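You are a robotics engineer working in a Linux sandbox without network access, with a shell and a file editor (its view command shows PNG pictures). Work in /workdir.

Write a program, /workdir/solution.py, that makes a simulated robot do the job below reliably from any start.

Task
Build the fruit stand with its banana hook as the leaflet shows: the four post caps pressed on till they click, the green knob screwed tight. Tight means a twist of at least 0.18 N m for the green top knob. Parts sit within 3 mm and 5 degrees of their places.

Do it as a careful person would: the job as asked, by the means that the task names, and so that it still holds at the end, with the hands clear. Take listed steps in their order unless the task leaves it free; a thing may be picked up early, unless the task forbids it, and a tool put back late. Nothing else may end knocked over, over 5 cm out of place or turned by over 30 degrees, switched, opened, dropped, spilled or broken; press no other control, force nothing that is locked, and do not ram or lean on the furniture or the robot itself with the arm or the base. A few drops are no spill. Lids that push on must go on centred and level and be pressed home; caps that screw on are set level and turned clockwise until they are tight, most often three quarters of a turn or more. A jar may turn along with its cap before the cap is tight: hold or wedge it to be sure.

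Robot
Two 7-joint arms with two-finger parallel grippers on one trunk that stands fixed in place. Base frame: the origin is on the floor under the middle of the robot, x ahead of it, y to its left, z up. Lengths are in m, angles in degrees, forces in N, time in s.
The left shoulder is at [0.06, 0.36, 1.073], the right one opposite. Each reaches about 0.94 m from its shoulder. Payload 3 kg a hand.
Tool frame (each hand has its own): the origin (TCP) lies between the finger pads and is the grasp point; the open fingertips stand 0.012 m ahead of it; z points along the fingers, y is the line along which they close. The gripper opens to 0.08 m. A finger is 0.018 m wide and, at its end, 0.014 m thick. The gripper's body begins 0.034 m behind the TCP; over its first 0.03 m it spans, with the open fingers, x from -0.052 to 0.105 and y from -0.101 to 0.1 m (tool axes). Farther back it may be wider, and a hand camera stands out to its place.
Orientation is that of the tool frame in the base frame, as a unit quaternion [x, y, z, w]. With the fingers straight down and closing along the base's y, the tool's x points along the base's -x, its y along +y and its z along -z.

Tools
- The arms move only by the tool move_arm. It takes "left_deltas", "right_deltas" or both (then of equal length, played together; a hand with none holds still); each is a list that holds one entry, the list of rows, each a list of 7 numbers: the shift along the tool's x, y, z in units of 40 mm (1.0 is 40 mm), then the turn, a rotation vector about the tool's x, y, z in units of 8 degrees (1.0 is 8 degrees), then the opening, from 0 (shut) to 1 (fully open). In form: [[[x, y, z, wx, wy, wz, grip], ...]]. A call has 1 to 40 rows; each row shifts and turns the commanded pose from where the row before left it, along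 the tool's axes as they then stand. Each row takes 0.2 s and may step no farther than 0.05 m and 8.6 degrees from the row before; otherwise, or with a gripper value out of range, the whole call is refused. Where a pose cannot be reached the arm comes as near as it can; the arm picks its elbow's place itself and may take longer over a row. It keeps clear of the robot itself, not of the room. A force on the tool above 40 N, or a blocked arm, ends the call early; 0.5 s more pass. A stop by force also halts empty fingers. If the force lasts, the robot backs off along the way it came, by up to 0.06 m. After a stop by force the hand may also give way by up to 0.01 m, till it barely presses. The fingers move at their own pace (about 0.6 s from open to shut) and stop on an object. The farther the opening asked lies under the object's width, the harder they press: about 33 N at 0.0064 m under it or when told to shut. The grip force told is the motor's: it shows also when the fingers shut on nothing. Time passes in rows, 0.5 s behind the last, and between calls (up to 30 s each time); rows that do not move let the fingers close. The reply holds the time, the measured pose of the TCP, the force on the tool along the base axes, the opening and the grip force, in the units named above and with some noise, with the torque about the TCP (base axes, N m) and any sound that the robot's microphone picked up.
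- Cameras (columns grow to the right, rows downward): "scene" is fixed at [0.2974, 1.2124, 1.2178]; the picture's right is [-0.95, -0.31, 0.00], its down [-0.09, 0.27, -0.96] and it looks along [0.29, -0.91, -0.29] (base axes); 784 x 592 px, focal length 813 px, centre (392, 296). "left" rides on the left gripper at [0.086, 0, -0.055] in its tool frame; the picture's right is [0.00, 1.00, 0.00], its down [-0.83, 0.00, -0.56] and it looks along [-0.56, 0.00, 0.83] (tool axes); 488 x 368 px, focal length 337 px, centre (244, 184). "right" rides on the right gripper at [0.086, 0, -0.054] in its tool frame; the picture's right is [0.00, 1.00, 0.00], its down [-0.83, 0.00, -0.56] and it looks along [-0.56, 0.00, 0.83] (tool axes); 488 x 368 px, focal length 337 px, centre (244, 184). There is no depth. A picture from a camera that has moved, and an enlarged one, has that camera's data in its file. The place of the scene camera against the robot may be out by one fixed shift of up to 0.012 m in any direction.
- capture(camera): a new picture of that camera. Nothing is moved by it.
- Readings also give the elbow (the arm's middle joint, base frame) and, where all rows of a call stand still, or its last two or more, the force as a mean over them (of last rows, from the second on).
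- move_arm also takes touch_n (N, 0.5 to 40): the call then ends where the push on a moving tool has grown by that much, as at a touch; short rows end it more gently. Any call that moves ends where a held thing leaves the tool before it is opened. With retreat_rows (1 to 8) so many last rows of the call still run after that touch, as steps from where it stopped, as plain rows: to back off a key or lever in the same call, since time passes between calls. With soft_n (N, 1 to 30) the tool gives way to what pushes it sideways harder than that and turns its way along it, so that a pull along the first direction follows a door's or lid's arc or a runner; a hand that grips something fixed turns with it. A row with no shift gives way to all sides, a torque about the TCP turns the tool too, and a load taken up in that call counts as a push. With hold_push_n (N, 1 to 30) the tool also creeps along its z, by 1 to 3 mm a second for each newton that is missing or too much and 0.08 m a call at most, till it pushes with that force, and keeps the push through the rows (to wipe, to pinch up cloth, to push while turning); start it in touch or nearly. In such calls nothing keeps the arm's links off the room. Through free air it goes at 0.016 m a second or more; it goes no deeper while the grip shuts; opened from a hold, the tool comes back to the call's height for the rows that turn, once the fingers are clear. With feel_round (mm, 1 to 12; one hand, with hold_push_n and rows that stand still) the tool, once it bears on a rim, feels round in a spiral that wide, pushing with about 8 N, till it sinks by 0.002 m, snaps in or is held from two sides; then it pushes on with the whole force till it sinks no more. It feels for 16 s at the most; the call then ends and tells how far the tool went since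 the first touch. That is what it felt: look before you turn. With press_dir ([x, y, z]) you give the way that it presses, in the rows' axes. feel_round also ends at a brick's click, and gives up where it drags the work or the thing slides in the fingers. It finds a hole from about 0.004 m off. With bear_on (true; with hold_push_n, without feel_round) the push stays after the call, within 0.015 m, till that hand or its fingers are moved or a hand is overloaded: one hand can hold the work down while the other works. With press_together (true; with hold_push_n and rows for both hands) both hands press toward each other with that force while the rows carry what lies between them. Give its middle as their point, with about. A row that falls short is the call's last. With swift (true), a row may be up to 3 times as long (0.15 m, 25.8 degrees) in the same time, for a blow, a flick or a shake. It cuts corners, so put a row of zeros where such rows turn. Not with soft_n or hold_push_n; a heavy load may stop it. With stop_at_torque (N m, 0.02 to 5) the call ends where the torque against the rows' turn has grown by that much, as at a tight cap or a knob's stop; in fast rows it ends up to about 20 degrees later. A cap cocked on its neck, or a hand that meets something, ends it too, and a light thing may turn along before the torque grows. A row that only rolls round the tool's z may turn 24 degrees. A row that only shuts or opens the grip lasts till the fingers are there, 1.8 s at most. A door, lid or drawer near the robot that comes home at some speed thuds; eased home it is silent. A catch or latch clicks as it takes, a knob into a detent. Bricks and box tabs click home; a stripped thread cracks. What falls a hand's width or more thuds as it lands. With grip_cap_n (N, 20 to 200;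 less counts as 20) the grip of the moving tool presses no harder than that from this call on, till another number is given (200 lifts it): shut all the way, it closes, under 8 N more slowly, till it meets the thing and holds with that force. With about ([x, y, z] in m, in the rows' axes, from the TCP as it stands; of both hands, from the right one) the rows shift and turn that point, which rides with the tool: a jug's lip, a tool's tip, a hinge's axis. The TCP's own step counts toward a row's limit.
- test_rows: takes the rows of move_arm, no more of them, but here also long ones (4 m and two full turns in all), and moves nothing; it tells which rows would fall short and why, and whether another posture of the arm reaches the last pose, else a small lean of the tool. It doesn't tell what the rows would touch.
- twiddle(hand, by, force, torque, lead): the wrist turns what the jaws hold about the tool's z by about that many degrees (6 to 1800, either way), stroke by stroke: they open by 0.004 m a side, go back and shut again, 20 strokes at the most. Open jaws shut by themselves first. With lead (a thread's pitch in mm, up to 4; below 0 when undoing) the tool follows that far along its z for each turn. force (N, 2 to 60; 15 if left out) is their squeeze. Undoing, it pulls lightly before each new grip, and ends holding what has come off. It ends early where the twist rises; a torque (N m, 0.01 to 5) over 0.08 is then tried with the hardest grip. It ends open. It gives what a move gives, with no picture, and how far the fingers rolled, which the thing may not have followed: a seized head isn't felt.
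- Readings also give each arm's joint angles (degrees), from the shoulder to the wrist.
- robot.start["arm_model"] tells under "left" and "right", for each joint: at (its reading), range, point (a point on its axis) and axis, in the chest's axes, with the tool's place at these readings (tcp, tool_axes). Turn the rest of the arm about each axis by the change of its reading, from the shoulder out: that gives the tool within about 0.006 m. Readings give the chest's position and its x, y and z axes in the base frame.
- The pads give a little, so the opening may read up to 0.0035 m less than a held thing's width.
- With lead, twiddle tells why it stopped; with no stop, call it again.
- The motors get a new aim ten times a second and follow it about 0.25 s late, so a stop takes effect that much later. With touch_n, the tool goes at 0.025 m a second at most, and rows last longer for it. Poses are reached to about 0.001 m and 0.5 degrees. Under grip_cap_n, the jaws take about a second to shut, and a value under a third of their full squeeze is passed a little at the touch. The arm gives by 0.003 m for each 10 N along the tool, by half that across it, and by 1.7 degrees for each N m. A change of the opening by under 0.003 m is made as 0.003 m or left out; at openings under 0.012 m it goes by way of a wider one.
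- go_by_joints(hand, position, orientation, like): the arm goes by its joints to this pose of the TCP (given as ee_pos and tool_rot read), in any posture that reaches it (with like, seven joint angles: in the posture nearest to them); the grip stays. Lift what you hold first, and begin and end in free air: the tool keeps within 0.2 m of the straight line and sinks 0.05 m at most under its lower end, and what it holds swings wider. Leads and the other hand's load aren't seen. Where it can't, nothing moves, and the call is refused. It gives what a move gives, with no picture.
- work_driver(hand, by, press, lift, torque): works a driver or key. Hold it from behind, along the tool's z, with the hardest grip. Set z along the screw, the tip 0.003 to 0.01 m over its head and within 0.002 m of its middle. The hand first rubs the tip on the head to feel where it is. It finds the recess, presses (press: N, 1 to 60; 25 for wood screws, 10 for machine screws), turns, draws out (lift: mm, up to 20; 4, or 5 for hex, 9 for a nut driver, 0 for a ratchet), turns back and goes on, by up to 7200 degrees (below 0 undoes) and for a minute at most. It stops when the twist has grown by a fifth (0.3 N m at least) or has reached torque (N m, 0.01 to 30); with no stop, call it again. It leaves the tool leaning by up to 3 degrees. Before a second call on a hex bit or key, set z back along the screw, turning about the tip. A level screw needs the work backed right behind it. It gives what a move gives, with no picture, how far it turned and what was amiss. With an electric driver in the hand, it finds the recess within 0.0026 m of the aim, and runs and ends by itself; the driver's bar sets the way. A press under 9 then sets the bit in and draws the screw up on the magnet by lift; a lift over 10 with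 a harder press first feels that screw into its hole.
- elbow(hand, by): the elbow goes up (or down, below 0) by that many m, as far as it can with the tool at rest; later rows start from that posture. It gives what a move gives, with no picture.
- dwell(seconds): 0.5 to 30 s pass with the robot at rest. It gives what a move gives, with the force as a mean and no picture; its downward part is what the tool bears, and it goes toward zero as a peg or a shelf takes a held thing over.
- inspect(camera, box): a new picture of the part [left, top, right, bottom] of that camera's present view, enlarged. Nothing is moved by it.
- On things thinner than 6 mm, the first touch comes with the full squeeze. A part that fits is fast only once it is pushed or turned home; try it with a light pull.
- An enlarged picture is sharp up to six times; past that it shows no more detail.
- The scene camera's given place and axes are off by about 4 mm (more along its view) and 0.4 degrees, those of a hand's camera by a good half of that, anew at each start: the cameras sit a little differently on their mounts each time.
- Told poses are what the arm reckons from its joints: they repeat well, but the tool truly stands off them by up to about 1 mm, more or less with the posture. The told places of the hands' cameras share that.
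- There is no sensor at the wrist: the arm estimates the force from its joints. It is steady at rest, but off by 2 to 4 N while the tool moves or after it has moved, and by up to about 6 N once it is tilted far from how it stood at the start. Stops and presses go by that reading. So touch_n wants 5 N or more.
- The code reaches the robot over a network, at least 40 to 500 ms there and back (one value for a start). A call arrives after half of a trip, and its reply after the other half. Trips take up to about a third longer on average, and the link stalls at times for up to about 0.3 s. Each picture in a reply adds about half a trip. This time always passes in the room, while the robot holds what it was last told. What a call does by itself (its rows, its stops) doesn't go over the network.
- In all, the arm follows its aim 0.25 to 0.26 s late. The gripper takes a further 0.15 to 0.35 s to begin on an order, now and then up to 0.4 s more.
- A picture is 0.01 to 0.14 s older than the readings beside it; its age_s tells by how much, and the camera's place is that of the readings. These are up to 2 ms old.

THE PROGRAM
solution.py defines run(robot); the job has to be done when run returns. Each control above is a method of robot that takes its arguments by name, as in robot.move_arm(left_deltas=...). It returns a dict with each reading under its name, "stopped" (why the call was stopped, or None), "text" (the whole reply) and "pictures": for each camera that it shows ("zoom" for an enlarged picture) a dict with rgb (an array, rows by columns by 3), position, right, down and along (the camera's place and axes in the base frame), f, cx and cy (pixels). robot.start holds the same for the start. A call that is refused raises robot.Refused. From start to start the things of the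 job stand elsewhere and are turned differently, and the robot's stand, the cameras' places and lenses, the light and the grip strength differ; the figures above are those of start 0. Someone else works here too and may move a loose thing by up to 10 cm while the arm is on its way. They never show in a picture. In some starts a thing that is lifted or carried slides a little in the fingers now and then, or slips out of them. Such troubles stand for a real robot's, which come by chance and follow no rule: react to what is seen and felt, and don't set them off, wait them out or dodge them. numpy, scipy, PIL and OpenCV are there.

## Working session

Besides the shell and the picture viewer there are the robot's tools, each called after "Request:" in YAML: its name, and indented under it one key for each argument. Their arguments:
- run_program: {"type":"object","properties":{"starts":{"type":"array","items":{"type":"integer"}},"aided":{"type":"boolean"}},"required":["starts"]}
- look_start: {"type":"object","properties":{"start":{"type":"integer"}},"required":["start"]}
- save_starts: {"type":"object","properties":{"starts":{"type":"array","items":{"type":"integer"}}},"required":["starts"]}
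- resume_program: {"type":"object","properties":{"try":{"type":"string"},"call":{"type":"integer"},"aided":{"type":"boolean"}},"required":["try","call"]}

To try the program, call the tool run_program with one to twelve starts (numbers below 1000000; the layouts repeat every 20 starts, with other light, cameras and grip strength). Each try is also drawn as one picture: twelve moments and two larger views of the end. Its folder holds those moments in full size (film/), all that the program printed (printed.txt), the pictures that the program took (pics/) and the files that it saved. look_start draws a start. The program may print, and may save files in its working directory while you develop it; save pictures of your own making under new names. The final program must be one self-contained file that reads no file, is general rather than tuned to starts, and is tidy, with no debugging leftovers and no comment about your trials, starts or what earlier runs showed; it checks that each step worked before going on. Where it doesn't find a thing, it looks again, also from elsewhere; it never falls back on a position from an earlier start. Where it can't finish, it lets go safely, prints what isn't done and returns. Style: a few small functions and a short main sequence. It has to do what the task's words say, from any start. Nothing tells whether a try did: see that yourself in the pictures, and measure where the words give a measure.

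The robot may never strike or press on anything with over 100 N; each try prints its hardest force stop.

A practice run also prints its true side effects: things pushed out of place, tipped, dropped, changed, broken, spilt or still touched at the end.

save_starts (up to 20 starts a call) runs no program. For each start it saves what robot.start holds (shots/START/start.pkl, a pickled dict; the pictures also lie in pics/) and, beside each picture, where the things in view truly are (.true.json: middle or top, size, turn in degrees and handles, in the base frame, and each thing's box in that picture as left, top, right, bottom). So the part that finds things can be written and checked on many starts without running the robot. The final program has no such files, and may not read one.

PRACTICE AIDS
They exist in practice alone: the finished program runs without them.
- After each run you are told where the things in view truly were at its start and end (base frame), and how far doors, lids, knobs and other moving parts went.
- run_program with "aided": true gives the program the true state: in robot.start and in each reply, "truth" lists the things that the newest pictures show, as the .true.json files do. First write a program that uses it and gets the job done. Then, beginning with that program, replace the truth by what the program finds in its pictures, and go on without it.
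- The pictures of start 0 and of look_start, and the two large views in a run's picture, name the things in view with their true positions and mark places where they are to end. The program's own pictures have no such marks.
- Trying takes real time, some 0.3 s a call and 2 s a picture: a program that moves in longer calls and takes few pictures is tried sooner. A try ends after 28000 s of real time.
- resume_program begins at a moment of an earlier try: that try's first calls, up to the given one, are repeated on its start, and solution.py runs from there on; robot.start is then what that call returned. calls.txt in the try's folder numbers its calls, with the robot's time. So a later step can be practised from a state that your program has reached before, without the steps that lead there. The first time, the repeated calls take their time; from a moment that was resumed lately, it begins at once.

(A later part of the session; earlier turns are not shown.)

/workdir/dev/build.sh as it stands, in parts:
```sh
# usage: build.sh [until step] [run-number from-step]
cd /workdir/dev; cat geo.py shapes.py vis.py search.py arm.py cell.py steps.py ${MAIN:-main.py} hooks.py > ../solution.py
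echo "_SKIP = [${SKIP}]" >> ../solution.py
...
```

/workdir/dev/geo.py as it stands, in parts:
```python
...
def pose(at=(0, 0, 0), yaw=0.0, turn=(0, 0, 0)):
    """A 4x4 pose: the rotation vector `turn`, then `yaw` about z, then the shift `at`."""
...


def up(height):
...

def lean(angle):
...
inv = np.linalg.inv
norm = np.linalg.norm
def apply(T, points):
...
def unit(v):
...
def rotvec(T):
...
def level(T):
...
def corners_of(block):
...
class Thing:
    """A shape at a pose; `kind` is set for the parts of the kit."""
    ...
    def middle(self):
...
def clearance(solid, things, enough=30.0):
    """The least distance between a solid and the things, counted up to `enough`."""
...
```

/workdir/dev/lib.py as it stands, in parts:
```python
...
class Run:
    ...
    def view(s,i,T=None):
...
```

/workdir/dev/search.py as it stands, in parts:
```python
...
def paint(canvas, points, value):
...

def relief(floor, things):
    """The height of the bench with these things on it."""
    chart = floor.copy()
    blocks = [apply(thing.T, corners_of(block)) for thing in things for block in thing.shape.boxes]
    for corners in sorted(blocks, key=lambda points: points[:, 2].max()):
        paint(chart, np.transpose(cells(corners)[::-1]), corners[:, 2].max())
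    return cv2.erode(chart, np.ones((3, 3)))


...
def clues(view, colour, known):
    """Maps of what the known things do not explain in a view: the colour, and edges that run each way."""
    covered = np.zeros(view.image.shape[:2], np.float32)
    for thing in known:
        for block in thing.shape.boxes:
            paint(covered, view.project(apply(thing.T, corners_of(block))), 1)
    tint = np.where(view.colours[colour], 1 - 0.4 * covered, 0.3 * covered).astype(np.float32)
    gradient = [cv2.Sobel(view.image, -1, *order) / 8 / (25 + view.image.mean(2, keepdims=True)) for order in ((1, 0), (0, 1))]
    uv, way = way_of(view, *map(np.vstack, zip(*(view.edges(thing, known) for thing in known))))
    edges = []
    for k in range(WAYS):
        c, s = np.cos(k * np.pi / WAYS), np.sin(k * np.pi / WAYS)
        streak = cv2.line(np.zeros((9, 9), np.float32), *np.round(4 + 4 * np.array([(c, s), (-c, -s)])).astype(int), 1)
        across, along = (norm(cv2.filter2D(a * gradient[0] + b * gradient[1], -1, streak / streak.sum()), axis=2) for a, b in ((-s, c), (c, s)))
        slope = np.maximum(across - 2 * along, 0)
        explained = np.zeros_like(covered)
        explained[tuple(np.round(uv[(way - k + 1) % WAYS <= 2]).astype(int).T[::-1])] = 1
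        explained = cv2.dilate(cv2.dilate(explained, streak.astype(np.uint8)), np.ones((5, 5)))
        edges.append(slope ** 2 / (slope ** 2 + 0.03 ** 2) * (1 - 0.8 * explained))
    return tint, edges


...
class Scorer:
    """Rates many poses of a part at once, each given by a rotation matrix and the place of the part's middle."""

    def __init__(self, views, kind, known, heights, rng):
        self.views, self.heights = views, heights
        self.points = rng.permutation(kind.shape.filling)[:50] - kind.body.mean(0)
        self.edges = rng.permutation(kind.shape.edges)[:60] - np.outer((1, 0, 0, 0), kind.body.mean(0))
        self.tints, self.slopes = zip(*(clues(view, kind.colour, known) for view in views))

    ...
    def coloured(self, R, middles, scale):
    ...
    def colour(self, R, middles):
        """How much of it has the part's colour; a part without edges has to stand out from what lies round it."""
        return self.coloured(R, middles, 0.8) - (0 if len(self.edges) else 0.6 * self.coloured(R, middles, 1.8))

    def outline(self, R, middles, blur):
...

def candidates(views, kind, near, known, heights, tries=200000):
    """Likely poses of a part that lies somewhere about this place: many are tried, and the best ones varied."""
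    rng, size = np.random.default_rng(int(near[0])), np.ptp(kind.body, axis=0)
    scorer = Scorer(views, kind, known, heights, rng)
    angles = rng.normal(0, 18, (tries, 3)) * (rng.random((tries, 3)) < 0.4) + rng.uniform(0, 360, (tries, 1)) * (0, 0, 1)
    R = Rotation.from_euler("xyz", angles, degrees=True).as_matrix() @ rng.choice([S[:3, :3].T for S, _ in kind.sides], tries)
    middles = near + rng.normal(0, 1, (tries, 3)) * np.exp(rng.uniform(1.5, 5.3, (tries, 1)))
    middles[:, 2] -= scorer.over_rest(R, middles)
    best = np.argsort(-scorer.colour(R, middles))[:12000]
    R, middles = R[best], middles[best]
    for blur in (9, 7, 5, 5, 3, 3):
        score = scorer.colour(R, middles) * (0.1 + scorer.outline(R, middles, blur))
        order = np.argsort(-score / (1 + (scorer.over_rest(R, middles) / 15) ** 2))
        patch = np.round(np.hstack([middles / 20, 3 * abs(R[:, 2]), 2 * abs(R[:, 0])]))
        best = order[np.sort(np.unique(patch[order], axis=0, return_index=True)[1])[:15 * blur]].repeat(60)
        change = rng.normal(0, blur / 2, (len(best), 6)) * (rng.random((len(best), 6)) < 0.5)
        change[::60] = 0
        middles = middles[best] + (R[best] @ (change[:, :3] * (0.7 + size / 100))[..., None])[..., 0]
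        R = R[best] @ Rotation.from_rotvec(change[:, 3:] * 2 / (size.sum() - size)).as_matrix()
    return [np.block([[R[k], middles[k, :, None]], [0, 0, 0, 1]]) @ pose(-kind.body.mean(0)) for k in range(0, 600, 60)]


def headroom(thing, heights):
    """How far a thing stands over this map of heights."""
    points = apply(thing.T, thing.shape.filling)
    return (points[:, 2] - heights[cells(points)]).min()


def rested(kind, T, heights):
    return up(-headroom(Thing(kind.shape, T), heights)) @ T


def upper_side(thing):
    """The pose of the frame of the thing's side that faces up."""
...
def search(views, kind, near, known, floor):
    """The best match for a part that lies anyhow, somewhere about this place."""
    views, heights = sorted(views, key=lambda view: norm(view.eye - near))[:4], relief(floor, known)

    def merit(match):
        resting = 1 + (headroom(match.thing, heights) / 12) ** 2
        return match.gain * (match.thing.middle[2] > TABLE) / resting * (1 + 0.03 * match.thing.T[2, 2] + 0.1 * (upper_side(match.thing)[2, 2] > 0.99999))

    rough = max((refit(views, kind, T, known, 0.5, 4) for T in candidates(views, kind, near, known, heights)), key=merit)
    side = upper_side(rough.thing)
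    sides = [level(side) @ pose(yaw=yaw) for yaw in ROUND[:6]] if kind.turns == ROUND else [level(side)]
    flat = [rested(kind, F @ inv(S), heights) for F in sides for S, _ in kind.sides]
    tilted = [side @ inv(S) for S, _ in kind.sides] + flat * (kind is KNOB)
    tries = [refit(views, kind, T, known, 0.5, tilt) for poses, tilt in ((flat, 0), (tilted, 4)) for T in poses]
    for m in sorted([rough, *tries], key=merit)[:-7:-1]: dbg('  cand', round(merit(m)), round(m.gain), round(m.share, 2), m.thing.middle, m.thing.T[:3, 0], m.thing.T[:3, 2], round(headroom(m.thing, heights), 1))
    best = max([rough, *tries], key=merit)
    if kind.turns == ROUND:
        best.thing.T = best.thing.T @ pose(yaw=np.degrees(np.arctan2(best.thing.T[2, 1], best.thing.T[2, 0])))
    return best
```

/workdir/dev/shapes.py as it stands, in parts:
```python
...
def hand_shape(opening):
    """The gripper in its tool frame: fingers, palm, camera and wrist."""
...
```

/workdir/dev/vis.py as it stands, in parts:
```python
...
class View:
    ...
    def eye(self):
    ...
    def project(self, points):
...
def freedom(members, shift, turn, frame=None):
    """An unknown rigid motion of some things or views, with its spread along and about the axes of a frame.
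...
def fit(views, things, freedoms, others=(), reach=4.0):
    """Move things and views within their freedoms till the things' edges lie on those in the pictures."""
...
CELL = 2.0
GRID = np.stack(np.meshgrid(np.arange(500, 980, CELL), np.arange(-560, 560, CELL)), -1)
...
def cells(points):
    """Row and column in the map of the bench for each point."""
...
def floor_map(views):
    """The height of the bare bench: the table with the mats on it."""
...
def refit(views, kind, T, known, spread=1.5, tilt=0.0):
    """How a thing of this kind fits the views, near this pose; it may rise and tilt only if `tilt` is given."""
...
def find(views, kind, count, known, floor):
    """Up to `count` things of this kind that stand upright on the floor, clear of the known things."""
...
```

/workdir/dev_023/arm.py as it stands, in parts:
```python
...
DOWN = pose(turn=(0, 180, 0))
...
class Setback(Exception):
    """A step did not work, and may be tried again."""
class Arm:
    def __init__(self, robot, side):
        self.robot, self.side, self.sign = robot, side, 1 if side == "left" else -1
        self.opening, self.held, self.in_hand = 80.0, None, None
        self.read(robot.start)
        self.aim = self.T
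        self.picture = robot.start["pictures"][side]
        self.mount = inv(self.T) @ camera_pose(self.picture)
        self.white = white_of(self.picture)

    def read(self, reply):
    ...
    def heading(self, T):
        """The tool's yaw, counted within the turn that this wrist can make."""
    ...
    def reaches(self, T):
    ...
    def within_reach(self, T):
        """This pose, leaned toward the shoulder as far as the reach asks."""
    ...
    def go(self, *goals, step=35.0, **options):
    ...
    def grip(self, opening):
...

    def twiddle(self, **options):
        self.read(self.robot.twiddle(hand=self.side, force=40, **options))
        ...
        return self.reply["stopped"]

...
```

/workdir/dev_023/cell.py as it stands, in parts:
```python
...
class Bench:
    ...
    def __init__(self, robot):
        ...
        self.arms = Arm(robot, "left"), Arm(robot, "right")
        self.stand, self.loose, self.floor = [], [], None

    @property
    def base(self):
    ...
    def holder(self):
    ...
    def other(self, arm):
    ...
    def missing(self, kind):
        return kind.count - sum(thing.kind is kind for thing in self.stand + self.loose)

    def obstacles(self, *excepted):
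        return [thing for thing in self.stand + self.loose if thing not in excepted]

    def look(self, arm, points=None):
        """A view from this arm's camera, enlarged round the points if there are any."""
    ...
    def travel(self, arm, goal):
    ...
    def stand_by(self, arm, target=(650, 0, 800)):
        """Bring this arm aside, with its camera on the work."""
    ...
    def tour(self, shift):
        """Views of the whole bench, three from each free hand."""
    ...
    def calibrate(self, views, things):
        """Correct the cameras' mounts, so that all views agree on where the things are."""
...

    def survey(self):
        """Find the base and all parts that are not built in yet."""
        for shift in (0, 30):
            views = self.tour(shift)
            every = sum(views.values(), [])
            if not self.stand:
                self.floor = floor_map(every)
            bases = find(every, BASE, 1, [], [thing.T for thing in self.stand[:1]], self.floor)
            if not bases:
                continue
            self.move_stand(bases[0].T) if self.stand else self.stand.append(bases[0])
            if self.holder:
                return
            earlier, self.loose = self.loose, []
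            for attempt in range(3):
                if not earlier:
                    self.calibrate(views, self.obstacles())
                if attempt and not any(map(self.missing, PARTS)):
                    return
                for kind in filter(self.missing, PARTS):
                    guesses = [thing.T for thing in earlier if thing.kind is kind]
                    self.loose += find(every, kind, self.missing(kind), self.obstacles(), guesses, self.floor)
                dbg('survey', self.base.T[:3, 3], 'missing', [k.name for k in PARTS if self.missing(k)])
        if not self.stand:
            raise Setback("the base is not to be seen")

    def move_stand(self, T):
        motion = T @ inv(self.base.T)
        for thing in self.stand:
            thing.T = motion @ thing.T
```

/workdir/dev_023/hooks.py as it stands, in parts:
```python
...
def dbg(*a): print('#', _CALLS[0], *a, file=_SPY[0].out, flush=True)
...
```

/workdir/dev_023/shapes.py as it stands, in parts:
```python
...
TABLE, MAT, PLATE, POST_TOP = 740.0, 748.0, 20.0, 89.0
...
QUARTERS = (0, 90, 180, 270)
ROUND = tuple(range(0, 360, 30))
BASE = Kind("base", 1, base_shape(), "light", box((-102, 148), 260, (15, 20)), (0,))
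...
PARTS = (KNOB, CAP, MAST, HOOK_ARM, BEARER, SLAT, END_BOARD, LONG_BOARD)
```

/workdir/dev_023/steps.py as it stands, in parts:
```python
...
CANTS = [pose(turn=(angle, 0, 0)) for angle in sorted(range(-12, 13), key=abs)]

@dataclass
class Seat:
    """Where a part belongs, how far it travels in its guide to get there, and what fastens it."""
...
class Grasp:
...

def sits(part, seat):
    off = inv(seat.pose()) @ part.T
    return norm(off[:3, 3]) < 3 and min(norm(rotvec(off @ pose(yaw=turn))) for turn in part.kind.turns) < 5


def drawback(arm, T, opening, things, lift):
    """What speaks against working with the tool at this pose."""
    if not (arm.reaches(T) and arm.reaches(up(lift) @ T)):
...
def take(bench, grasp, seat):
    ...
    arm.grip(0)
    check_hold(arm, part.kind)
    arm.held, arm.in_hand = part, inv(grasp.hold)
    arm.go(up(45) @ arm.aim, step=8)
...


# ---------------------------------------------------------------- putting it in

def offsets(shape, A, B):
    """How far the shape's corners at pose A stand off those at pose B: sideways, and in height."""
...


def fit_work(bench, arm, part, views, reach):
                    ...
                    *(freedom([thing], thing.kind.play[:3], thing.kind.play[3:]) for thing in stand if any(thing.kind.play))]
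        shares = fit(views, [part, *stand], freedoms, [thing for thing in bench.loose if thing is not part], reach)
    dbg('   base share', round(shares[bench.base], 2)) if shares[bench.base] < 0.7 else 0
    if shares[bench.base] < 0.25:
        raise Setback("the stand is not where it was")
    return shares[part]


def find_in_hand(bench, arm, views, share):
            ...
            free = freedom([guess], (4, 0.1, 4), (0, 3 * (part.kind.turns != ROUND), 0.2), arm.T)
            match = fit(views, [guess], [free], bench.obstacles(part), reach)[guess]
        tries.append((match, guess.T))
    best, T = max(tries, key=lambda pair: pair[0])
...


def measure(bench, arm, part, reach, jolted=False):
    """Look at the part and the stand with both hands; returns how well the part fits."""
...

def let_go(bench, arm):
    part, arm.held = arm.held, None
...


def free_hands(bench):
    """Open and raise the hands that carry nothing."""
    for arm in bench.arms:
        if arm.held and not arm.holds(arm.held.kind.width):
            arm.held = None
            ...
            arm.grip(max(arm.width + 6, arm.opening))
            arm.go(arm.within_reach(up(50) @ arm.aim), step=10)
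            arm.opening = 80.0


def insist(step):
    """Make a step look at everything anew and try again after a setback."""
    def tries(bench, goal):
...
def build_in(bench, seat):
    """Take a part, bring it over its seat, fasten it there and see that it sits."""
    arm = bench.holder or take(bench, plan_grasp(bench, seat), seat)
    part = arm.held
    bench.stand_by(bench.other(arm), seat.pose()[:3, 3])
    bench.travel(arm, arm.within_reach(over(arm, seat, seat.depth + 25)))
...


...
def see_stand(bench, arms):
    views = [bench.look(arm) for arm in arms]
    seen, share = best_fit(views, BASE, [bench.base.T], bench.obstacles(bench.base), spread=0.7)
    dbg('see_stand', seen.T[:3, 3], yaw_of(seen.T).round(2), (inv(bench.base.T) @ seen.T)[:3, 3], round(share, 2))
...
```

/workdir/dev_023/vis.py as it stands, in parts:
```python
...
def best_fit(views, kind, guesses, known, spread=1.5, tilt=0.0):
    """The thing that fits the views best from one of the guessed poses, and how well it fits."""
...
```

```bash
cd /workdir/dev; cat > ed.py <<'E'
def sub(f,*pairs):
    s=open(f).read()
    for a,b in pairs:
        assert s.count(a)==1,(f,a,s.count(a))
        s=s.replace(a,b)
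    open(f,'w').write(s)
def cut(f,a,b,new):
    """replace from the start of a up to (not including) b; b=None: to the end"""
    s=open(f).read(); assert s.count(a)==1,(f,a,s.count(a)); i=s.index(a); j=len(s) if b is None else s.index(b,i+1)
    open(f,'w').write(s[:i]+new+s[j:])
E
python3 - <<'E'
from ed import *
sub('search.py',('''    for thing in known:
        for block in thing.shape.boxes:
            paint(covered, view.project(apply(thing.T, corners_of(block))), 1)
''','''    for corners in blocks_of([*known, *view.blockers]):
        if apply(inv(view.T), corners)[:, 2].min() > 40:
            paint(covered, view.project(corners), 1)
'''),('''    blocks = [apply(thing.T, corners_of(block)) for thing in things for block in thing.shape.boxes]
    for corners in sorted(blocks, key''','''    for corners in sorted(blocks_of(things), key'''),
('''def relief(''','''def blocks_of(things):
    return [apply(thing.T, corners_of(block)) for thing in things for block in thing.shape.boxes]


def relief('''),
('''    def __init__(self, views, kind, known, heights, rng):
        self.views, self.heights = views, heights
''','''    def __init__(self, views, kind, near, known, heights):
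        rng = np.random.default_rng(0)
        self.views, self.near, self.heights = views, near, heights
'''),
('''        """How much of it has the part's colour; a part without edges has to stand out from what lies round it."""
        return self.coloured(R, middles, 0.8) - (0 if len(self.edges) else 0.6 * self.coloured(R, middles, 1.8))
''','''        """How much of it has the part's colour, less with distance; a round part has to stand out from what is by it."""
        share = self.coloured(R, middles, 0.8) - (0 if len(self.edges) else 0.6 * self.coloured(R, middles, 1.8))
        return np.maximum(share, 0) / (1 + (norm((middles - self.near)[:, :2], axis=1) / 350) ** 2)
'''),
('def candidates(views, kind, near, known, heights, tries=200000):','def candidates(scorer, kind, tries=200000):'),
('''    rng, size = np.random.default_rng(int(near[0])), np.ptp(kind.body, axis=0)
    scorer = Scorer(views, kind, known, heights, rng)
''','''    rng, size = np.random.default_rng(int(scorer.near[0])), np.ptp(kind.body, axis=0)
'''),('middles = near + rng','middles = scorer.near + rng'),
('np.hstack([middles / 20, 3 * abs(R[:, 2]), 2 * abs(R[:, 0])]))','np.hstack([middles / 20, np.hstack([3 * abs(R[:, 2]), 2 * abs(R[:, 0])]) * (kind.turns != ROUND)]))'),
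('''
    def merit(match):
        resting = 1 + (headroom(match.thing, heights) / 12) ** 2
        return match.gain * (match.thing.middle[2] > TABLE) / resting * (1 + 0.03 * match.thing.T[2, 2] + 0.1 * (upper_side(match.thing)[2, 2] > 0.99999))
''','''    scorer = Scorer(views, kind, near, known, heights)

    def merit(match):
        thing = match.thing
        likely = 1 + 0.03 * thing.T[2, 2] + 0.1 * (upper_side(thing)[2, 2] > 0.99999)
        colour, = scorer.colour(thing.T[None, :3, :3], thing.middle[None])
        return (max(match.gain, 0) + match.share) * colour * likely / (1 + (headroom(thing, heights) / 12) ** 2)
'''),('candidates(views, kind, near, known, heights))','candidates(scorer, kind))'))
E
python3 t9.py 022_start100:193 022_start102:82 022_start113:181 022_start119:59 023_start129:266 023_start122:127 023_start125:492 023_start112:482 023_start126:618 023_start127:609 022_start113:532 2>&1 | tail -20
```

```text
022_start100:193 slat last [625. 325. 795.] -> [628.4 324.2 755. ] [-0.01 -1.   -0.  ] [-0. -0.  1.] 0.65 clear 21.6 7 s
022_start102:82 bearer last [ 692. -103.  893.] -> [ 703.3 -135.1  747. ] [-1. -0.  0.] [-0.  1.  0.] 0.74 clear 9.2 7 s
022_start113:181 slat last [664. 307. 792.] -> [667.5 308.2 755. ] [-0.  1. -0.] [-0.  0.  1.] 0.6 clear 21.1 7 s
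022_start119:59 bearer last [680.  75. 787.] -> [680.1  74.9 764.5] [-1.  0.  0.] [0. 0. 1.] 0.69 clear -0.1 7 s
023_start129:266 end board last [ 864. -253.  854.] -> [ 834.6 -238.3  776.1] [ 0.01  1.   -0.  ] [-1.    0.01  0.  ] 0.72 clear -0.1 7 s
023_start122:127 slat last [581. 356. 803.] -> [599.  373.2 755. ] [-0.  1.  0.] [-0. -0.  1.] 0.84 clear 8.2 7 s
023_start125:492 cap last [ 757. -398.  802.] -> [ 679.3 -342.1  758.5] [0.71 0.7  0.  ] [-0. -0.  1.] 0.97 clear 30.0 7 s
023_start112:482 cap last [ 778. -339.  802.] -> [ 706.8 -312.2  758.5] [-0.36  0.93  0.  ] [ 0. -0.  1.] 0.97 clear 9.4 7 s
023_start126:618 hook arm last [ 733. -168. 1065.] -> [ 731.6 -204.9  758. ] [-1.    0.01  0.  ] [0. 0. 1.] 0.74 clear 25.6 7 s
Traceback (most recent call last):
  File "/workdir/dev/t9.py", line 23, in <module>
    t0=time.time(); th,share,_=search(vs,part.kind,last[:3,3],known,floor)
                               ~~~~~~^^^^^^^^^^^^^^^^^^^^^^^^^^^^^^^^^^^^^
  File "/workdir/dev/search.py", line 143, in search
    rough = max((refit(views, kind, T, known, 0.5, 4) for T in candidates(scorer, kind)), key=merit)
                                                               ~~~~~~~~~~^^^^^^^^^^^^^^
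  File "/workdir/dev/search.py", line 114, in candidates
    return [np.block([[R[k], middles[k, :, None]], [0, 0, 0, 1]]) @ pose(-kind.body.mean(0)) for k in range(0, 600, 60)]
                       ~^^^
IndexError: index 480 is out of bounds for axis 0 with size 480
```

```bash
cd /workdir/dev; python3 - <<'E'
from ed import *
import glob,re,collections,numpy as np
sub('search.py',("range(0, 600, 60)]","range(0, len(R), 60)[:10]]"),
('''def headroom(thing, heights):
    """How far a thing stands over this map of heights."""
    points = apply(thing.T, thing.shape.filling)
''','''def headroom(thing, heights):
    """How far a thing stands over this map of heights."""
    points = apply(thing.T, thing.shape.filling if thing.kind else thing.shape.points)
'''),("Thing(kind.shape, T), heights)) @ T","Thing(kind.shape, T, kind), heights)) @ T"),
("[:-7:-1]: dbg","[:-4:-1]: dbg"))
sub('arm.py',("self.opening, self.held, self.in_hand = 80.0, None, None","self.opening, self.held, self.in_hand, self.span = 80.0, None, None, 0.0"),
('''    def twiddle(''','''    def pinch(self, part, hold, width):
        """Shut the fingers on a part, with the tool at this pose in the part's frame."""
        self.grip(0)
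        self.held, self.in_hand, self.span = part, inv(hold), width
        self.check_hold()

    def check_hold(self):
        if not self.holds(self.span):
            raise Setback(f"the {self.held.kind.name} is not in the {self.side} hand")

    def twiddle('''))
cut('cell.py','    def survey(self):','    def move_stand','''    def survey(self):
        """Find the stand and all parts that are not built in yet."""
        for shift in (0, 30):
            views = self.tour(shift)
            every = sum(views.values(), [])
            if not self.stand:
                self.floor = floor_map(every)
            if self.find_stand(every):
                if self.holder:
                    return
                self.follow_loose(every)
                self.find_loose(views)
                if not any(map(self.missing, PARTS)):
                    return
        if not self.stand:
            raise Setback("the base is not to be seen")

    def find_stand(self, views):
        matches = [refit(views, BASE, base.T, self.obstacles(base)) for base in self.stand[:1]]
        bases = [match.thing for match in matches if match.share > 0.5] or find(views, BASE, 1, [], self.floor)
        if bases:
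            self.stand = self.stand or bases
            self.move_stand(bases[0].T)
        return bool(bases)

    def find_loose(self, views):
        """Find the parts not seen so far, as they are laid out; the first ones also calibrate the cameras."""
        first = not self.racks
        for attempt in range(3):
            if first:
                self.calibrate(views, self.stand + self.loose)
            if attempt and not any(map(self.missing, PARTS)):
                break
            for kind in filter(self.missing, PARTS):
                self.loose += find(sum(views.values(), []), kind, self.missing(kind), self.obstacles(), self.floor)
            dbg('survey', self.base.T[:3, 3], 'missing', [k.name for k in PARTS if self.missing(k)])
        if len(self.stand) == 1:
            self.racks = [Thing(RACKS[part.kind], part.T) for part in self.loose if part.kind in RACKS]

    def follow_loose(self, views):
        """See that the loose parts lie where they lay, and track down the others."""
        for part in list(self.loose):
            seen, share, _ = refit(views, part.kind, part.T, self.obstacles(part))
            if part is self.in_work or share < 0.5:
                dbg('lost', part.kind.name, part.middle, round(share, 2), part is self.in_work)
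                self.loose.remove(part)
                self.lost.append(part)
            else:
                part.T = seen.T
        for part in list(self.lost):
            if self.track_down(part, views):
                self.lost.remove(part)
                self.loose.append(part)

    def circle(self, part):
        """Close views from three sides of where a part is thought to be."""
        place = np.array([*part.middle[:2], rested(part, relief(self.floor, self.obstacles(part))).middle[2]])
        place = np.maximum(place, (TABLE_EDGE, -500, TABLE))
        arm, views = self.arms[int(place[1] < 0)], []
        self.stand_by(self.other(arm))
        for yaw in (20, -70, -160):
            goals = (arm.within_reach(up(height) @ pose(place, yaw * arm.sign) @ DOWN) for height in itertools.count(110, 30))
            self.travel(arm, next(T for T in goals if clearance(arm.hand(T, 80), [part, *self.obstacles()]) > 25))
            views.append(self.look(arm))
        return views

    def track_down(self, part, views):
        """Find a part that may lie anyhow, first in these views and then from close by; returns whether it is found."""
        known, guess = self.obstacles(part), copy.copy(part)
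        for attempt in range(3):
            if attempt or not views:
                views = self.circle(guess) + views
            seen, share, _ = search(views, part.kind, guess.middle, known, self.floor)
            dbg('search', part.kind.name, 'near', guess.middle.round(), '->', seen.middle, seen.T[:3, 0], seen.T[:3, 2], round(share, 2), 'views', len(views))
            if share > 0.5 and norm(views[0].eye[:2] - seen.middle[:2]) < 170 and len(views) != 6:
                part.T = seen.T
                return True
            guess = seen if share > 0.45 else part
        return False

''')
# tidier rule for "seen from close by"
cut('cell.py','        known, guess = self.obstacles(part)','    def move_stand','''        known, guess = self.obstacles(part), part
        if views:
            seen, share, _ = search(views, part.kind, part.middle, known, self.floor)
            dbg('search', part.kind.name, 'near', part.middle.round(), '->', seen.middle, seen.T[:3, 0], seen.T[:3, 2], round(share, 2))
            guess = seen if share > 0.4 else part
        for _ in range(3):
            views = self.circle(guess) + views
            seen, share, _ = search(views, part.kind, guess.middle, known, self.floor)
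            dbg('search close', part.kind.name, 'near', guess.middle.round(), '->', seen.middle, seen.T[:3, 0], seen.T[:3, 2], round(share, 2))
            if share > 0.5 and norm((seen.middle - guess.middle)[:2]) < 70:
                part.T = seen.T
                return True
            if share <= 0.5 and guess is part:
                break
            guess = seen if share > 0.5 else part
        return False

''')
sub('cell.py',("        self.stand, self.loose, self.floor = [], [], None\n","""        self.stand, self.loose, self.lost, self.racks = [], [], [], []
        self.floor = None      # map of the bare bench's height
        self.in_work = None    # the part that was last reached for
        self.balked = []       # tool poses at which a grasp failed
"""),("for thing in self.stand + self.loose)\n\n    def obstacles","for thing in self.stand + self.loose + self.lost)\n\n    def obstacles"),
("for thing in self.stand + self.loose if thing not in excepted","for thing in self.stand + self.loose + self.racks if thing not in excepted"),
('''        place = np.array([*part.middle[:2], rested(part, relief(self.floor, self.obstacles(part))).middle[2]])
        place = np.maximum(place, (TABLE_EDGE, -500, TABLE))
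''','''        part = rested(part, relief(self.floor, self.obstacles(part)))
        place = np.maximum(part.middle, (TABLE_EDGE, -480, TABLE))
'''))
sub('search.py',('''def rested(kind, T, heights):
    return up(-headroom(Thing(kind.shape, T, kind), heights)) @ T''','''def rested(thing, heights):
    """The thing let down onto this map of heights."""
    return Thing(thing.shape, up(-headroom(thing, heights)) @ thing.T, thing.kind)'''),
("rested(kind, F @ inv(S), heights) for","rested(Thing(kind.shape, F @ inv(S), kind), heights).T for"))

cut('steps.py','@dataclass\nclass Grasp','# ---------------------------------------------------------------- putting it in','''class Grasp(NamedTuple):
    cost: float
    arm: Arm
    part: Thing
    hold: np.ndarray           # the tool in the part's frame
    width: float
    cant: np.ndarray = pose()  # a small sideways lean while taking it, for reach


def drawback(bench, arm, T, opening, lift, *excepted):
    """What speaks against working with the tool at this pose; infinite where it can't be done."""
    hand = arm.hand(T, opening)
    if not (arm.reaches(T) and arm.reaches(up(lift) @ T)) or headroom(hand, bench.floor) < 0.5:
        return np.inf
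    room = clearance(hand, bench.obstacles(*excepted), 12)
    balks = sum(norm((T - other)[:3, 3]) < 8 for other in bench.balked)
    cost = (12 - room) ** 2 / 8 + 25 * max(0.5 - room, 0) + ((arm.heading(T) + 70 * arm.sign) / 80) ** 2 + 30 * balks
    return cost if room > -1.2 else np.inf


def fit_for_seat(bench, arm, seat, hold):
    """The cost of building a part in with this hold, and the turn of the part that goes with it."""
    ahead, _, below = apply(inv(hold), corners_of(seat.kind.body)[1::2]).T
    cost = 25 * any(86 - ahead < 0.17 * (below + 55))   # the hand's camera would miss the near end
    spare = [part for part in bench.loose if part.kind is seat.kind]
    turns = seat.kind.turns if hold[2, 2] < -0.96 else ()
    poses = {turn: seat.pose() @ pose(yaw=turn) @ hold for turn in turns}
    return min(((cost + drawback(bench, arm, T, seat.kind.width + 5, seat.depth + 4, *spare), turn)
                for turn, T in poses.items()), default=(np.inf, 0))


@functools.cache
def holds_on(kind):
    """Poses of the tool on an upright part, each with a cost, the best first."""
    choices = itertools.product(enumerate(kind.grip_x), enumerate(kind.grip_z), (0,) if 180 in kind.turns else (0, 180), kind.leans)
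    holds = [(i + 3 * k + abs(angle) / 4 + yaw / 18, pose((x, 0, z + abs(angle) / 8), yaw) @ DOWN @ lean(angle))
             for (i, x), (k, z), yaw, angle in choices]
    return sorted(holds, key=lambda pair: pair[0])


def plan_grasp(bench, seat, parts):
    """The arm, the upright part and the grasp that leave most room, both where it lies and in its seat; or None."""
    kind, best, least = seat.kind, None, 130.0
    for arm, (cost, hold) in itertools.product(bench.arms, holds_on(kind)):
        if cost < least:
            cost += fit_for_seat(bench, arm, seat, hold)[0]
        for part, turn in itertools.product(parts, kind.turns):
            if cost < least and part.T[2, 2] > 0.9:
                T = part.T @ pose(yaw=turn) @ hold
                cant = next((C for C in CANTS if arm.reaches(T @ C) and arm.reaches(up(45) @ T @ C)), CANTS[0])
                total = cost + 4 * norm(rotvec(cant)) + norm(part.T[:2, 3] - (0, 300 * arm.sign)) / 100
                if total < least:
                    total += drawback(bench, arm, T @ cant, kind.width + 8, 45, part)
                if total < least:
                    best, least = Grasp(total, arm, part, pose(yaw=turn) @ hold, kind.width, cant), total
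    return best


def look_over(bench, arm, part):
    """Measure a loose part again from close above it."""
    seen, share, _ = refit([bench.look(arm)], part.kind, part.T, bench.obstacles(part), spread=0.5)
    dbg('look_over', part.kind.name, (inv(part.T) @ seen.T)[:3, 3], rotvec(inv(part.T) @ seen.T), round(share, 2))
    if share < 0.55:
        raise Setback(f"the {part.kind.name} is not where it was")
    return seen.T


def take(bench, grasp):
    """Pick a part up and lift it; returns the arm."""
    _, arm, part, hold, width, cant = grasp
    dbg('plan', part.kind.name, arm.side, part.T[:3, 3], 'hold', hold[:3, 3], hold[:3, 2], 'cant', rotvec(cant)[0], 'head', arm.heading(part.T @ hold).round(), 'cost', round(grasp.cost, 1))
    bench.in_work, arm.opening = part, 80.0
    bench.travel(arm, arm.within_reach(up(60) @ part.T @ hold @ cant @ up(-40)))
    part.T = look_over(bench, arm, part)
    goal = part.T @ hold @ cant
    arm.go(goal @ up(-40), step=15, touch_n=10)
    look_over(bench, arm, part)
    arm.grip(width + 2 * np.clip(clearance(arm.hand(goal, width), bench.obstacles(part)) - 3, 4, 10))
    bench.balked.append(goal)
    if arm.go(goal, step=5, touch_n=10):
        raise Setback(f"the fingers met something over the {part.kind.name}")
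    arm.pinch(part, hold, width)
    bench.balked.pop()
    arm.go(up(45) @ arm.aim, step=8)
    arm.check_hold()
    return arm


def let_go(bench, arm):
    part, arm.held = arm.held, None
    arm.grip(arm.span + 2 * np.clip(clearance(arm.hand(), bench.obstacles(part)) - 2, 2.5, 8))
    arm.go(arm.aim @ up(-35), step=8)
    arm.opening = 80.0
    arm.go(arm.within_reach(up(60) @ arm.aim))


# ---------------------------------------------------------------- setting a part right that lies badly

@functools.cache
def any_holds(kind, leans):
    """Grasps on all sides of a part: cost, the side's frame, the tool's pose and the width, the best first."""
    holds, part = [], Thing(kind.shape, pose())
    choices = itertools.product(kind.sides, range(-96, 97, 12), enumerate((2, 5, 7, 9.2, 11)), leans)
    for (side, size), x, (k, back), angle in choices:
        if abs(x) <= size[0] / 2 - 7 - 4 * kind.axial and size[1] < 72 and back < size[2] + 2:
            z = 0 if kind.turns == ROUND else max(size[2] / 2 - 10, 0)
            hold = side @ pose((x, 0, z)) @ DOWN @ lean(angle) @ up(-back)
            cost = np.degrees(np.arccos(np.clip(-hold[2, 2], -1, 1))) if kind.axial else abs(x + 36) / 4 + abs(angle) / 2
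            if not kind.axial or clearance(Thing(hand_shape(round(size[1] + 8)), hold), [part], 4) > 3:
                holds.append((cost + 2 * k, side, hold, size[1]))
    return sorted(holds, key=lambda option: option[0])


def plan_any_grasp(bench, part, T, leans=None):
    """The best way to get hold of a part at this pose, however it lies; or None."""
    best, least = None, 260.0
    leans = leans or ((0, 25, -25, 45, -45) if part.kind.axial else (0, 15, -15, 30, -30))
    for (cost, side, hold, width), arm in itertools.product(any_holds(part.kind, leans), bench.arms):
        if cost < least and (T @ side)[2, 2] > 0.7:
            cost += 20 * abs((T @ hold)[2, 1]) + norm(T[:2, 3] - (0, 300 * arm.sign)) / 100
            cost += drawback(bench, arm, T @ hold, width + 8, 45, part)
            if cost < least:
                best, least = Grasp(cost, arm, part, hold, width), cost
    return best


def plan_hand_over(bench, giver, seat):
    """The other hand's grasp on the held part, a quarter roll nearer to its top; or None."""
    part, taker, grasps = giver.held, bench.other(giver), []
    first = inv(giver.in_hand)
    for cost, side, hold, width in any_holds(part.kind, (0,)):
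        if abs(hold[:3, 1] @ first[:3, 1]) < 0.1 and -hold[2, 2] > -first[2, 2] + 0.5:
            if clearance(taker.hand(hold, min(width + 20, 80)), [giver.hand(first)], 10) > 6:
                grasps.append(Grasp(cost + min(fit_for_seat(bench, taker, seat, hold)[0], 60), taker, part, hold, width))
    return min(grasps, key=lambda grasp: grasp.cost, default=None)


def meeting(bench, giver, grasp):
    """The pose of the held part at which both hands, leaning toward each other, can hold it."""
    holds = {giver: inv(giver.in_hand), grasp.arm: grasp.hold}
    first, second = holds.values()
    across, upward = unit(second[:3, 2] - first[:3, 2]) * giver.sign, -unit(second[:3, 2] + first[:3, 2])
    turn = pose()
    turn[:3, :3] = np.cross(across, upward), across, upward
    things = bench.obstacles(grasp.part)
    for z in range(900, 1100, 20):
        T = pose((620, 0, z)) @ turn @ pose(-(first + second)[:3, 3] / 2)
        solids = [Thing(grasp.part.shape, T), *(arm.hand(T @ hold) for arm, hold in holds.items())]
        if min(clearance(solid, things) for solid in solids) > 25:
            return T
    raise Setback("there is no room to hand over")


def hand_over(bench, giver, grasp):
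    """Pass the held part to the other hand; returns that arm."""
    _, taker, part, hold, width, _ = grasp
    dbg('hand_over', part.kind.name, giver.side, 'hold', hold[:3, 3], hold[:3, 2], 'from', inv(giver.in_hand)[:3, 3], round(grasp.cost, 1))
    bench.travel(giver, meeting(bench, giver, grasp) @ inv(giver.in_hand))
    taker.opening = 80.0
    bench.travel(taker, part.T @ hold @ up(-70))
    giver.check_hold()
    for reach in (8, 3):
        free = freedom([part], (3, 1.5, 3), (1, 3, 1), giver.T)
        match, = fit([bench.look(taker), bench.look(giver)], [part], [free], [], reach)
    dbg('  seen', (giver.in_hand @ inv(part.T) @ giver.T)[:3, 3], rotvec(giver.in_hand @ inv(part.T) @ giver.T), round(match.share, 2))
    goal, taker.opening = part.T @ hold, min(width + 20, 80)
    if taker.go(goal @ up(-30), step=10, touch_n=10) or taker.go(goal, step=5, touch_n=10):
        raise Setback(f"the {taker.side} hand met something on its way to the {part.kind.name}")
    taker.pinch(part, hold, width)
    giver.held = None
    giver.grip(giver.span + 20)
    giver.go(giver.aim @ up(-70), step=10)
    giver.opening = 80.0
    bench.stand_by(giver)
    return taker


def put_down(bench, arm):
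    """Lay the held part on a free patch of a mat, as nearly upright as the grasp allows."""
    part, hold, places = arm.held, inv(arm.in_hand), []
    free = CELL * cv2.distanceTransform(np.uint8(relief(bench.floor, bench.obstacles(part)) <= MAT), cv2.DIST_L2, 3)
    sides = [(side, size) for side, size in part.kind.sides if side[:3, 2] @ hold[:3, 2] < -0.68]
    for (side, size), yaw in itertools.product(sides, ROUND):
        T = pose((0, 0, MAT + size[2] / 2), yaw) @ inv(side)
        for spot in GRID[::6, ::6][bench.floor[::6, ::6] == MAT]:
            under = cells(apply(T, part.shape.points[::4])[:, :2] + spot)
            if np.mean(bench.floor[under] == MAT) > 0.95 and free[under].min() > 12 and spot[1] * arm.sign > 0:
                cost = 60 * (1 - T[2, 2]) + 15 * T[0, 2] + 1.5 * max(35 - free[under].min(), 0) + norm(spot - (640, 300 * arm.sign)) / 20
                places.append((cost, pose((*spot, 0)) @ T))
    best, least = None, np.inf
    for cost, T in sorted(places, key=lambda pair: pair[0]):
        if cost < least and (cost := cost + drawback(bench, arm, T @ hold, arm.span + 8, 45, part)) < least:
            best, least = T, cost
    if best is None:
        raise Setback(f"there is no room to put the {part.kind.name} down")
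    dbg('put_down', part.kind.name, arm.side, best[:3, 3], best[:3, 0], best[:3, 2], round(least, 1))
    bench.travel(arm, up(25) @ best @ hold)
    arm.check_hold()
    arm.go(up(-1.5) @ best @ hold, step=3, touch_n=6)
    let_go(bench, arm)
    part.T = best


def plan_drag(bench, part):
    """The shift that brings a part to where it can be gripped; or None."""
    heights, options = relief(bench.floor, bench.obstacles(part)), []
    for yaw in range(0, 360, 45):
        way = (level(upper_side(part)) @ pose(yaw=yaw))[:3, 0]
        for length in range(5, 125, 5):
            moved = Thing(part.shape, pose(length * way) @ part.T, part.kind)
            if headroom(moved, heights) < min(headroom(part, heights), 0) - 2.5 or moved.middle[0] < TABLE_EDGE + 30:
                break
            if length in (15, 30, 55, 85, 120) and (grasp := plan_any_grasp(bench, part, moved.T, (0,))):
                options.append((grasp.cost + length / 4, length * way))
    return min(options, key=lambda pair: pair[0], default=(0, None))[1]


def drag(bench, part):
    """Move a part that the fingers can't get round, with the fingertips pressed on its top."""
    shift = plan_drag(bench, part)
    if shift is None:
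        raise Setback(f"the {part.kind.name} can't be got at")
    side, size = max(((part.T @ S, size) for S, size in part.kind.sides), key=lambda pair: pair[0][2, 2])
    options = []
    for arm, x, yaw in itertools.product(bench.arms, (0, 0.2, -0.2, 0.35, -0.35), QUARTERS):
        T = arm.within_reach(level(side @ pose((x * size[0], 0, size[2] / 2))) @ pose(yaw=yaw) @ DOWN) @ up(-14)
        cost = sum(drawback(bench, arm, pose(k * shift) @ T, 0, 0, part) for k in (0, 0.5, 1))
        options.append((cost + 60 * abs(x) + 200 * (1 + T[2, 2]), arm, T))
    cost, arm, T = min(options, key=lambda option: option[0])
    dbg('drag', part.kind.name, arm.side, part.middle, 'by', shift, 'at', T[:3, 3], T[:3, 2], round(cost, 1))
    if cost == np.inf:
        raise Setback(f"the {part.kind.name} can't be got at")
    bench.in_work = part
    bench.stand_by(bench.other(arm))
    bench.travel(arm, arm.within_reach(up(30) @ T))
    arm.grip(0)
    arm.go(up(-8) @ T, step=4, touch_n=6)
    arm.go(up(-2.5) @ arm.aim, step=2)
    arm.go(pose(shift) @ arm.aim, step=4, touch_n=25)
    arm.go(arm.within_reach(up(50) @ arm.aim), step=10)
    arm.opening, part.T = 80.0, pose(shift) @ part.T
    if not bench.track_down(part, []):
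        raise Setback(f"the {part.kind.name} is not where it was")


def fetch(bench, seat):
    """Get a part into a hand, so held that it can be built in; returns the arm. Parts that lie astray come first."""
    for _ in range(6):
        parts = [part for part in bench.loose if part.kind is seat.kind]
        if not parts or any(part.kind is seat.kind for part in bench.lost):
            raise Setback(f"a {seat.kind.name} is not to be found")
        parts = [part for part in parts if part.T[2, 2] < 0.995 or part.T[2, 3] > MAT + 3] or parts
        if grasp := plan_grasp(bench, seat, parts):
            bench.stand_by(bench.other(grasp.arm), seat.pose()[:3, 3])
            return take(bench, grasp)
        grasps = list(filter(None, (plan_any_grasp(bench, part, part.T) for part in parts)))
        if not grasps:
            drag(bench, parts[0])
            continue
        grasp = min(grasps, key=lambda grasp: grasp.cost)
        bench.stand_by(bench.other(grasp.arm))
        arm = take(bench, grasp)
        while not seat.kind.axial and (grasp := plan_hand_over(bench, arm, seat)):
            arm = hand_over(bench, arm, grasp)
        if not seat.kind.axial and fit_for_seat(bench, arm, seat, inv(arm.in_hand))[0] < 25:
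            return arm
        put_down(bench, arm)
    raise Setback(f"the {seat.kind.name} can't be set right")


''')
sub('steps.py',("        shares = fit(views, [part, *stand], freedoms, [thing for thing in bench.loose if thing is not part], reach)\n","        own, base, *_ = fit(views, [part, *stand], freedoms, bench.obstacles(part, *stand), reach)\n"),
("round(shares[bench.base], 2)) if shares[bench.base] < 0.7","round(base.share, 2)) if base.share < 0.7"),("if shares[bench.base] < 0.25","if base.share < 0.25"),("return shares[part]","return own.share"),
("            match = fit(views, [guess], [free], bench.obstacles(part), reach)[guess]\n        tries.append((match, guess.T))","            match, = fit(views, [guess], [free], bench.obstacles(part), reach)\n        tries.append((match.share, guess.T))"),
("        check_hold(arm, part.kind)\n        measure(bench, arm, part, 2.5)","        arm.check_hold()\n        measure(bench, arm, part, 2.5)"),
("    check_hold(arm, part.kind)\n    measure(bench, arm, part, 4)","    arm.check_hold()\n    measure(bench, arm, part, 4)"),
("not arm.holds(arm.held.kind.width)","not arm.holds(arm.span)"),
("            arm.go(arm.within_reach(up(50) @ arm.aim), step=10)\n            arm.opening = 80.0\n\n\ndef insist","            arm.go(arm.within_reach(arm.aim @ up(-50)), step=10)\n            arm.opening = 80.0\n\n\ndef insist"),
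("""    arm = bench.holder or take(bench, plan_grasp(bench, seat), seat)
    part = arm.held
""","""    if bench.holder and fit_for_seat(bench, bench.holder, seat, inv(bench.holder.in_hand))[0] == np.inf:
        put_down(bench, bench.holder)
    arm = bench.holder or fetch(bench, seat)
    part = arm.held
    arm.in_hand = arm.in_hand @ pose(yaw=-fit_for_seat(bench, arm, seat, inv(arm.in_hand))[1])
"""),
("    seen, share = best_fit(views, BASE, [bench.base.T], bench.obstacles(bench.base), spread=0.7)","    seen, share, _ = refit(views, BASE, bench.base.T, bench.obstacles(bench.base), spread=0.7)"),
("""def offsets(shape, A, B):""",'''def sits(part, seat):
    off = inv(seat.pose()) @ part.T
    turn = min(norm(rotvec(off @ pose(yaw=turn))) for turn in part.kind.turns)
    return norm(off[:2, 3]) < 5 and abs(off[2, 3]) < 2.5 and turn < 5


def offsets(shape, A, B):'''))
s=open('steps.py').read(); i=s.rindex('def let_go'); j=s.index('def free_hands'); open('steps.py','w').write(s[:i]+s[j:])
w=collections.defaultdict(list)
for f in glob.glob('/workdir/runs/023*/trace.txt'):
    k=None
    for l in open(f):
        if ' plan ' in l: k=re.search(r'plan (.*?) (left|right)',l).group(1); n=0
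        if l[0]!='#' and k and ': 7}' in l and n==0:
            x=float(re.search(r' w ([\d.]+)',l).group(1))*1000
            if 1<x<40: w[k].append(x); n=1
for k,v in w.items(): print(k,np.percentile(v,[0,5,50,95,100]))
E
```

```text
bearer [13.2 13.3 13.4 13.7 13.7]
slat [17.  17.  17.2 17.5 17.5]
end board [7.3  7.32 7.6  7.8  7.8 ]
long board [7.  7.1 7.4 7.7 7.8]
cap [30.1 30.4 30.6 30.8 31.3]
mast [12.5  12.5  12.6  12.74 12.8 ]
hook arm [25.2 25.2 25.5 25.6 25.6]
knob [30.7 30.7 30.9 31.2 31.2]
```

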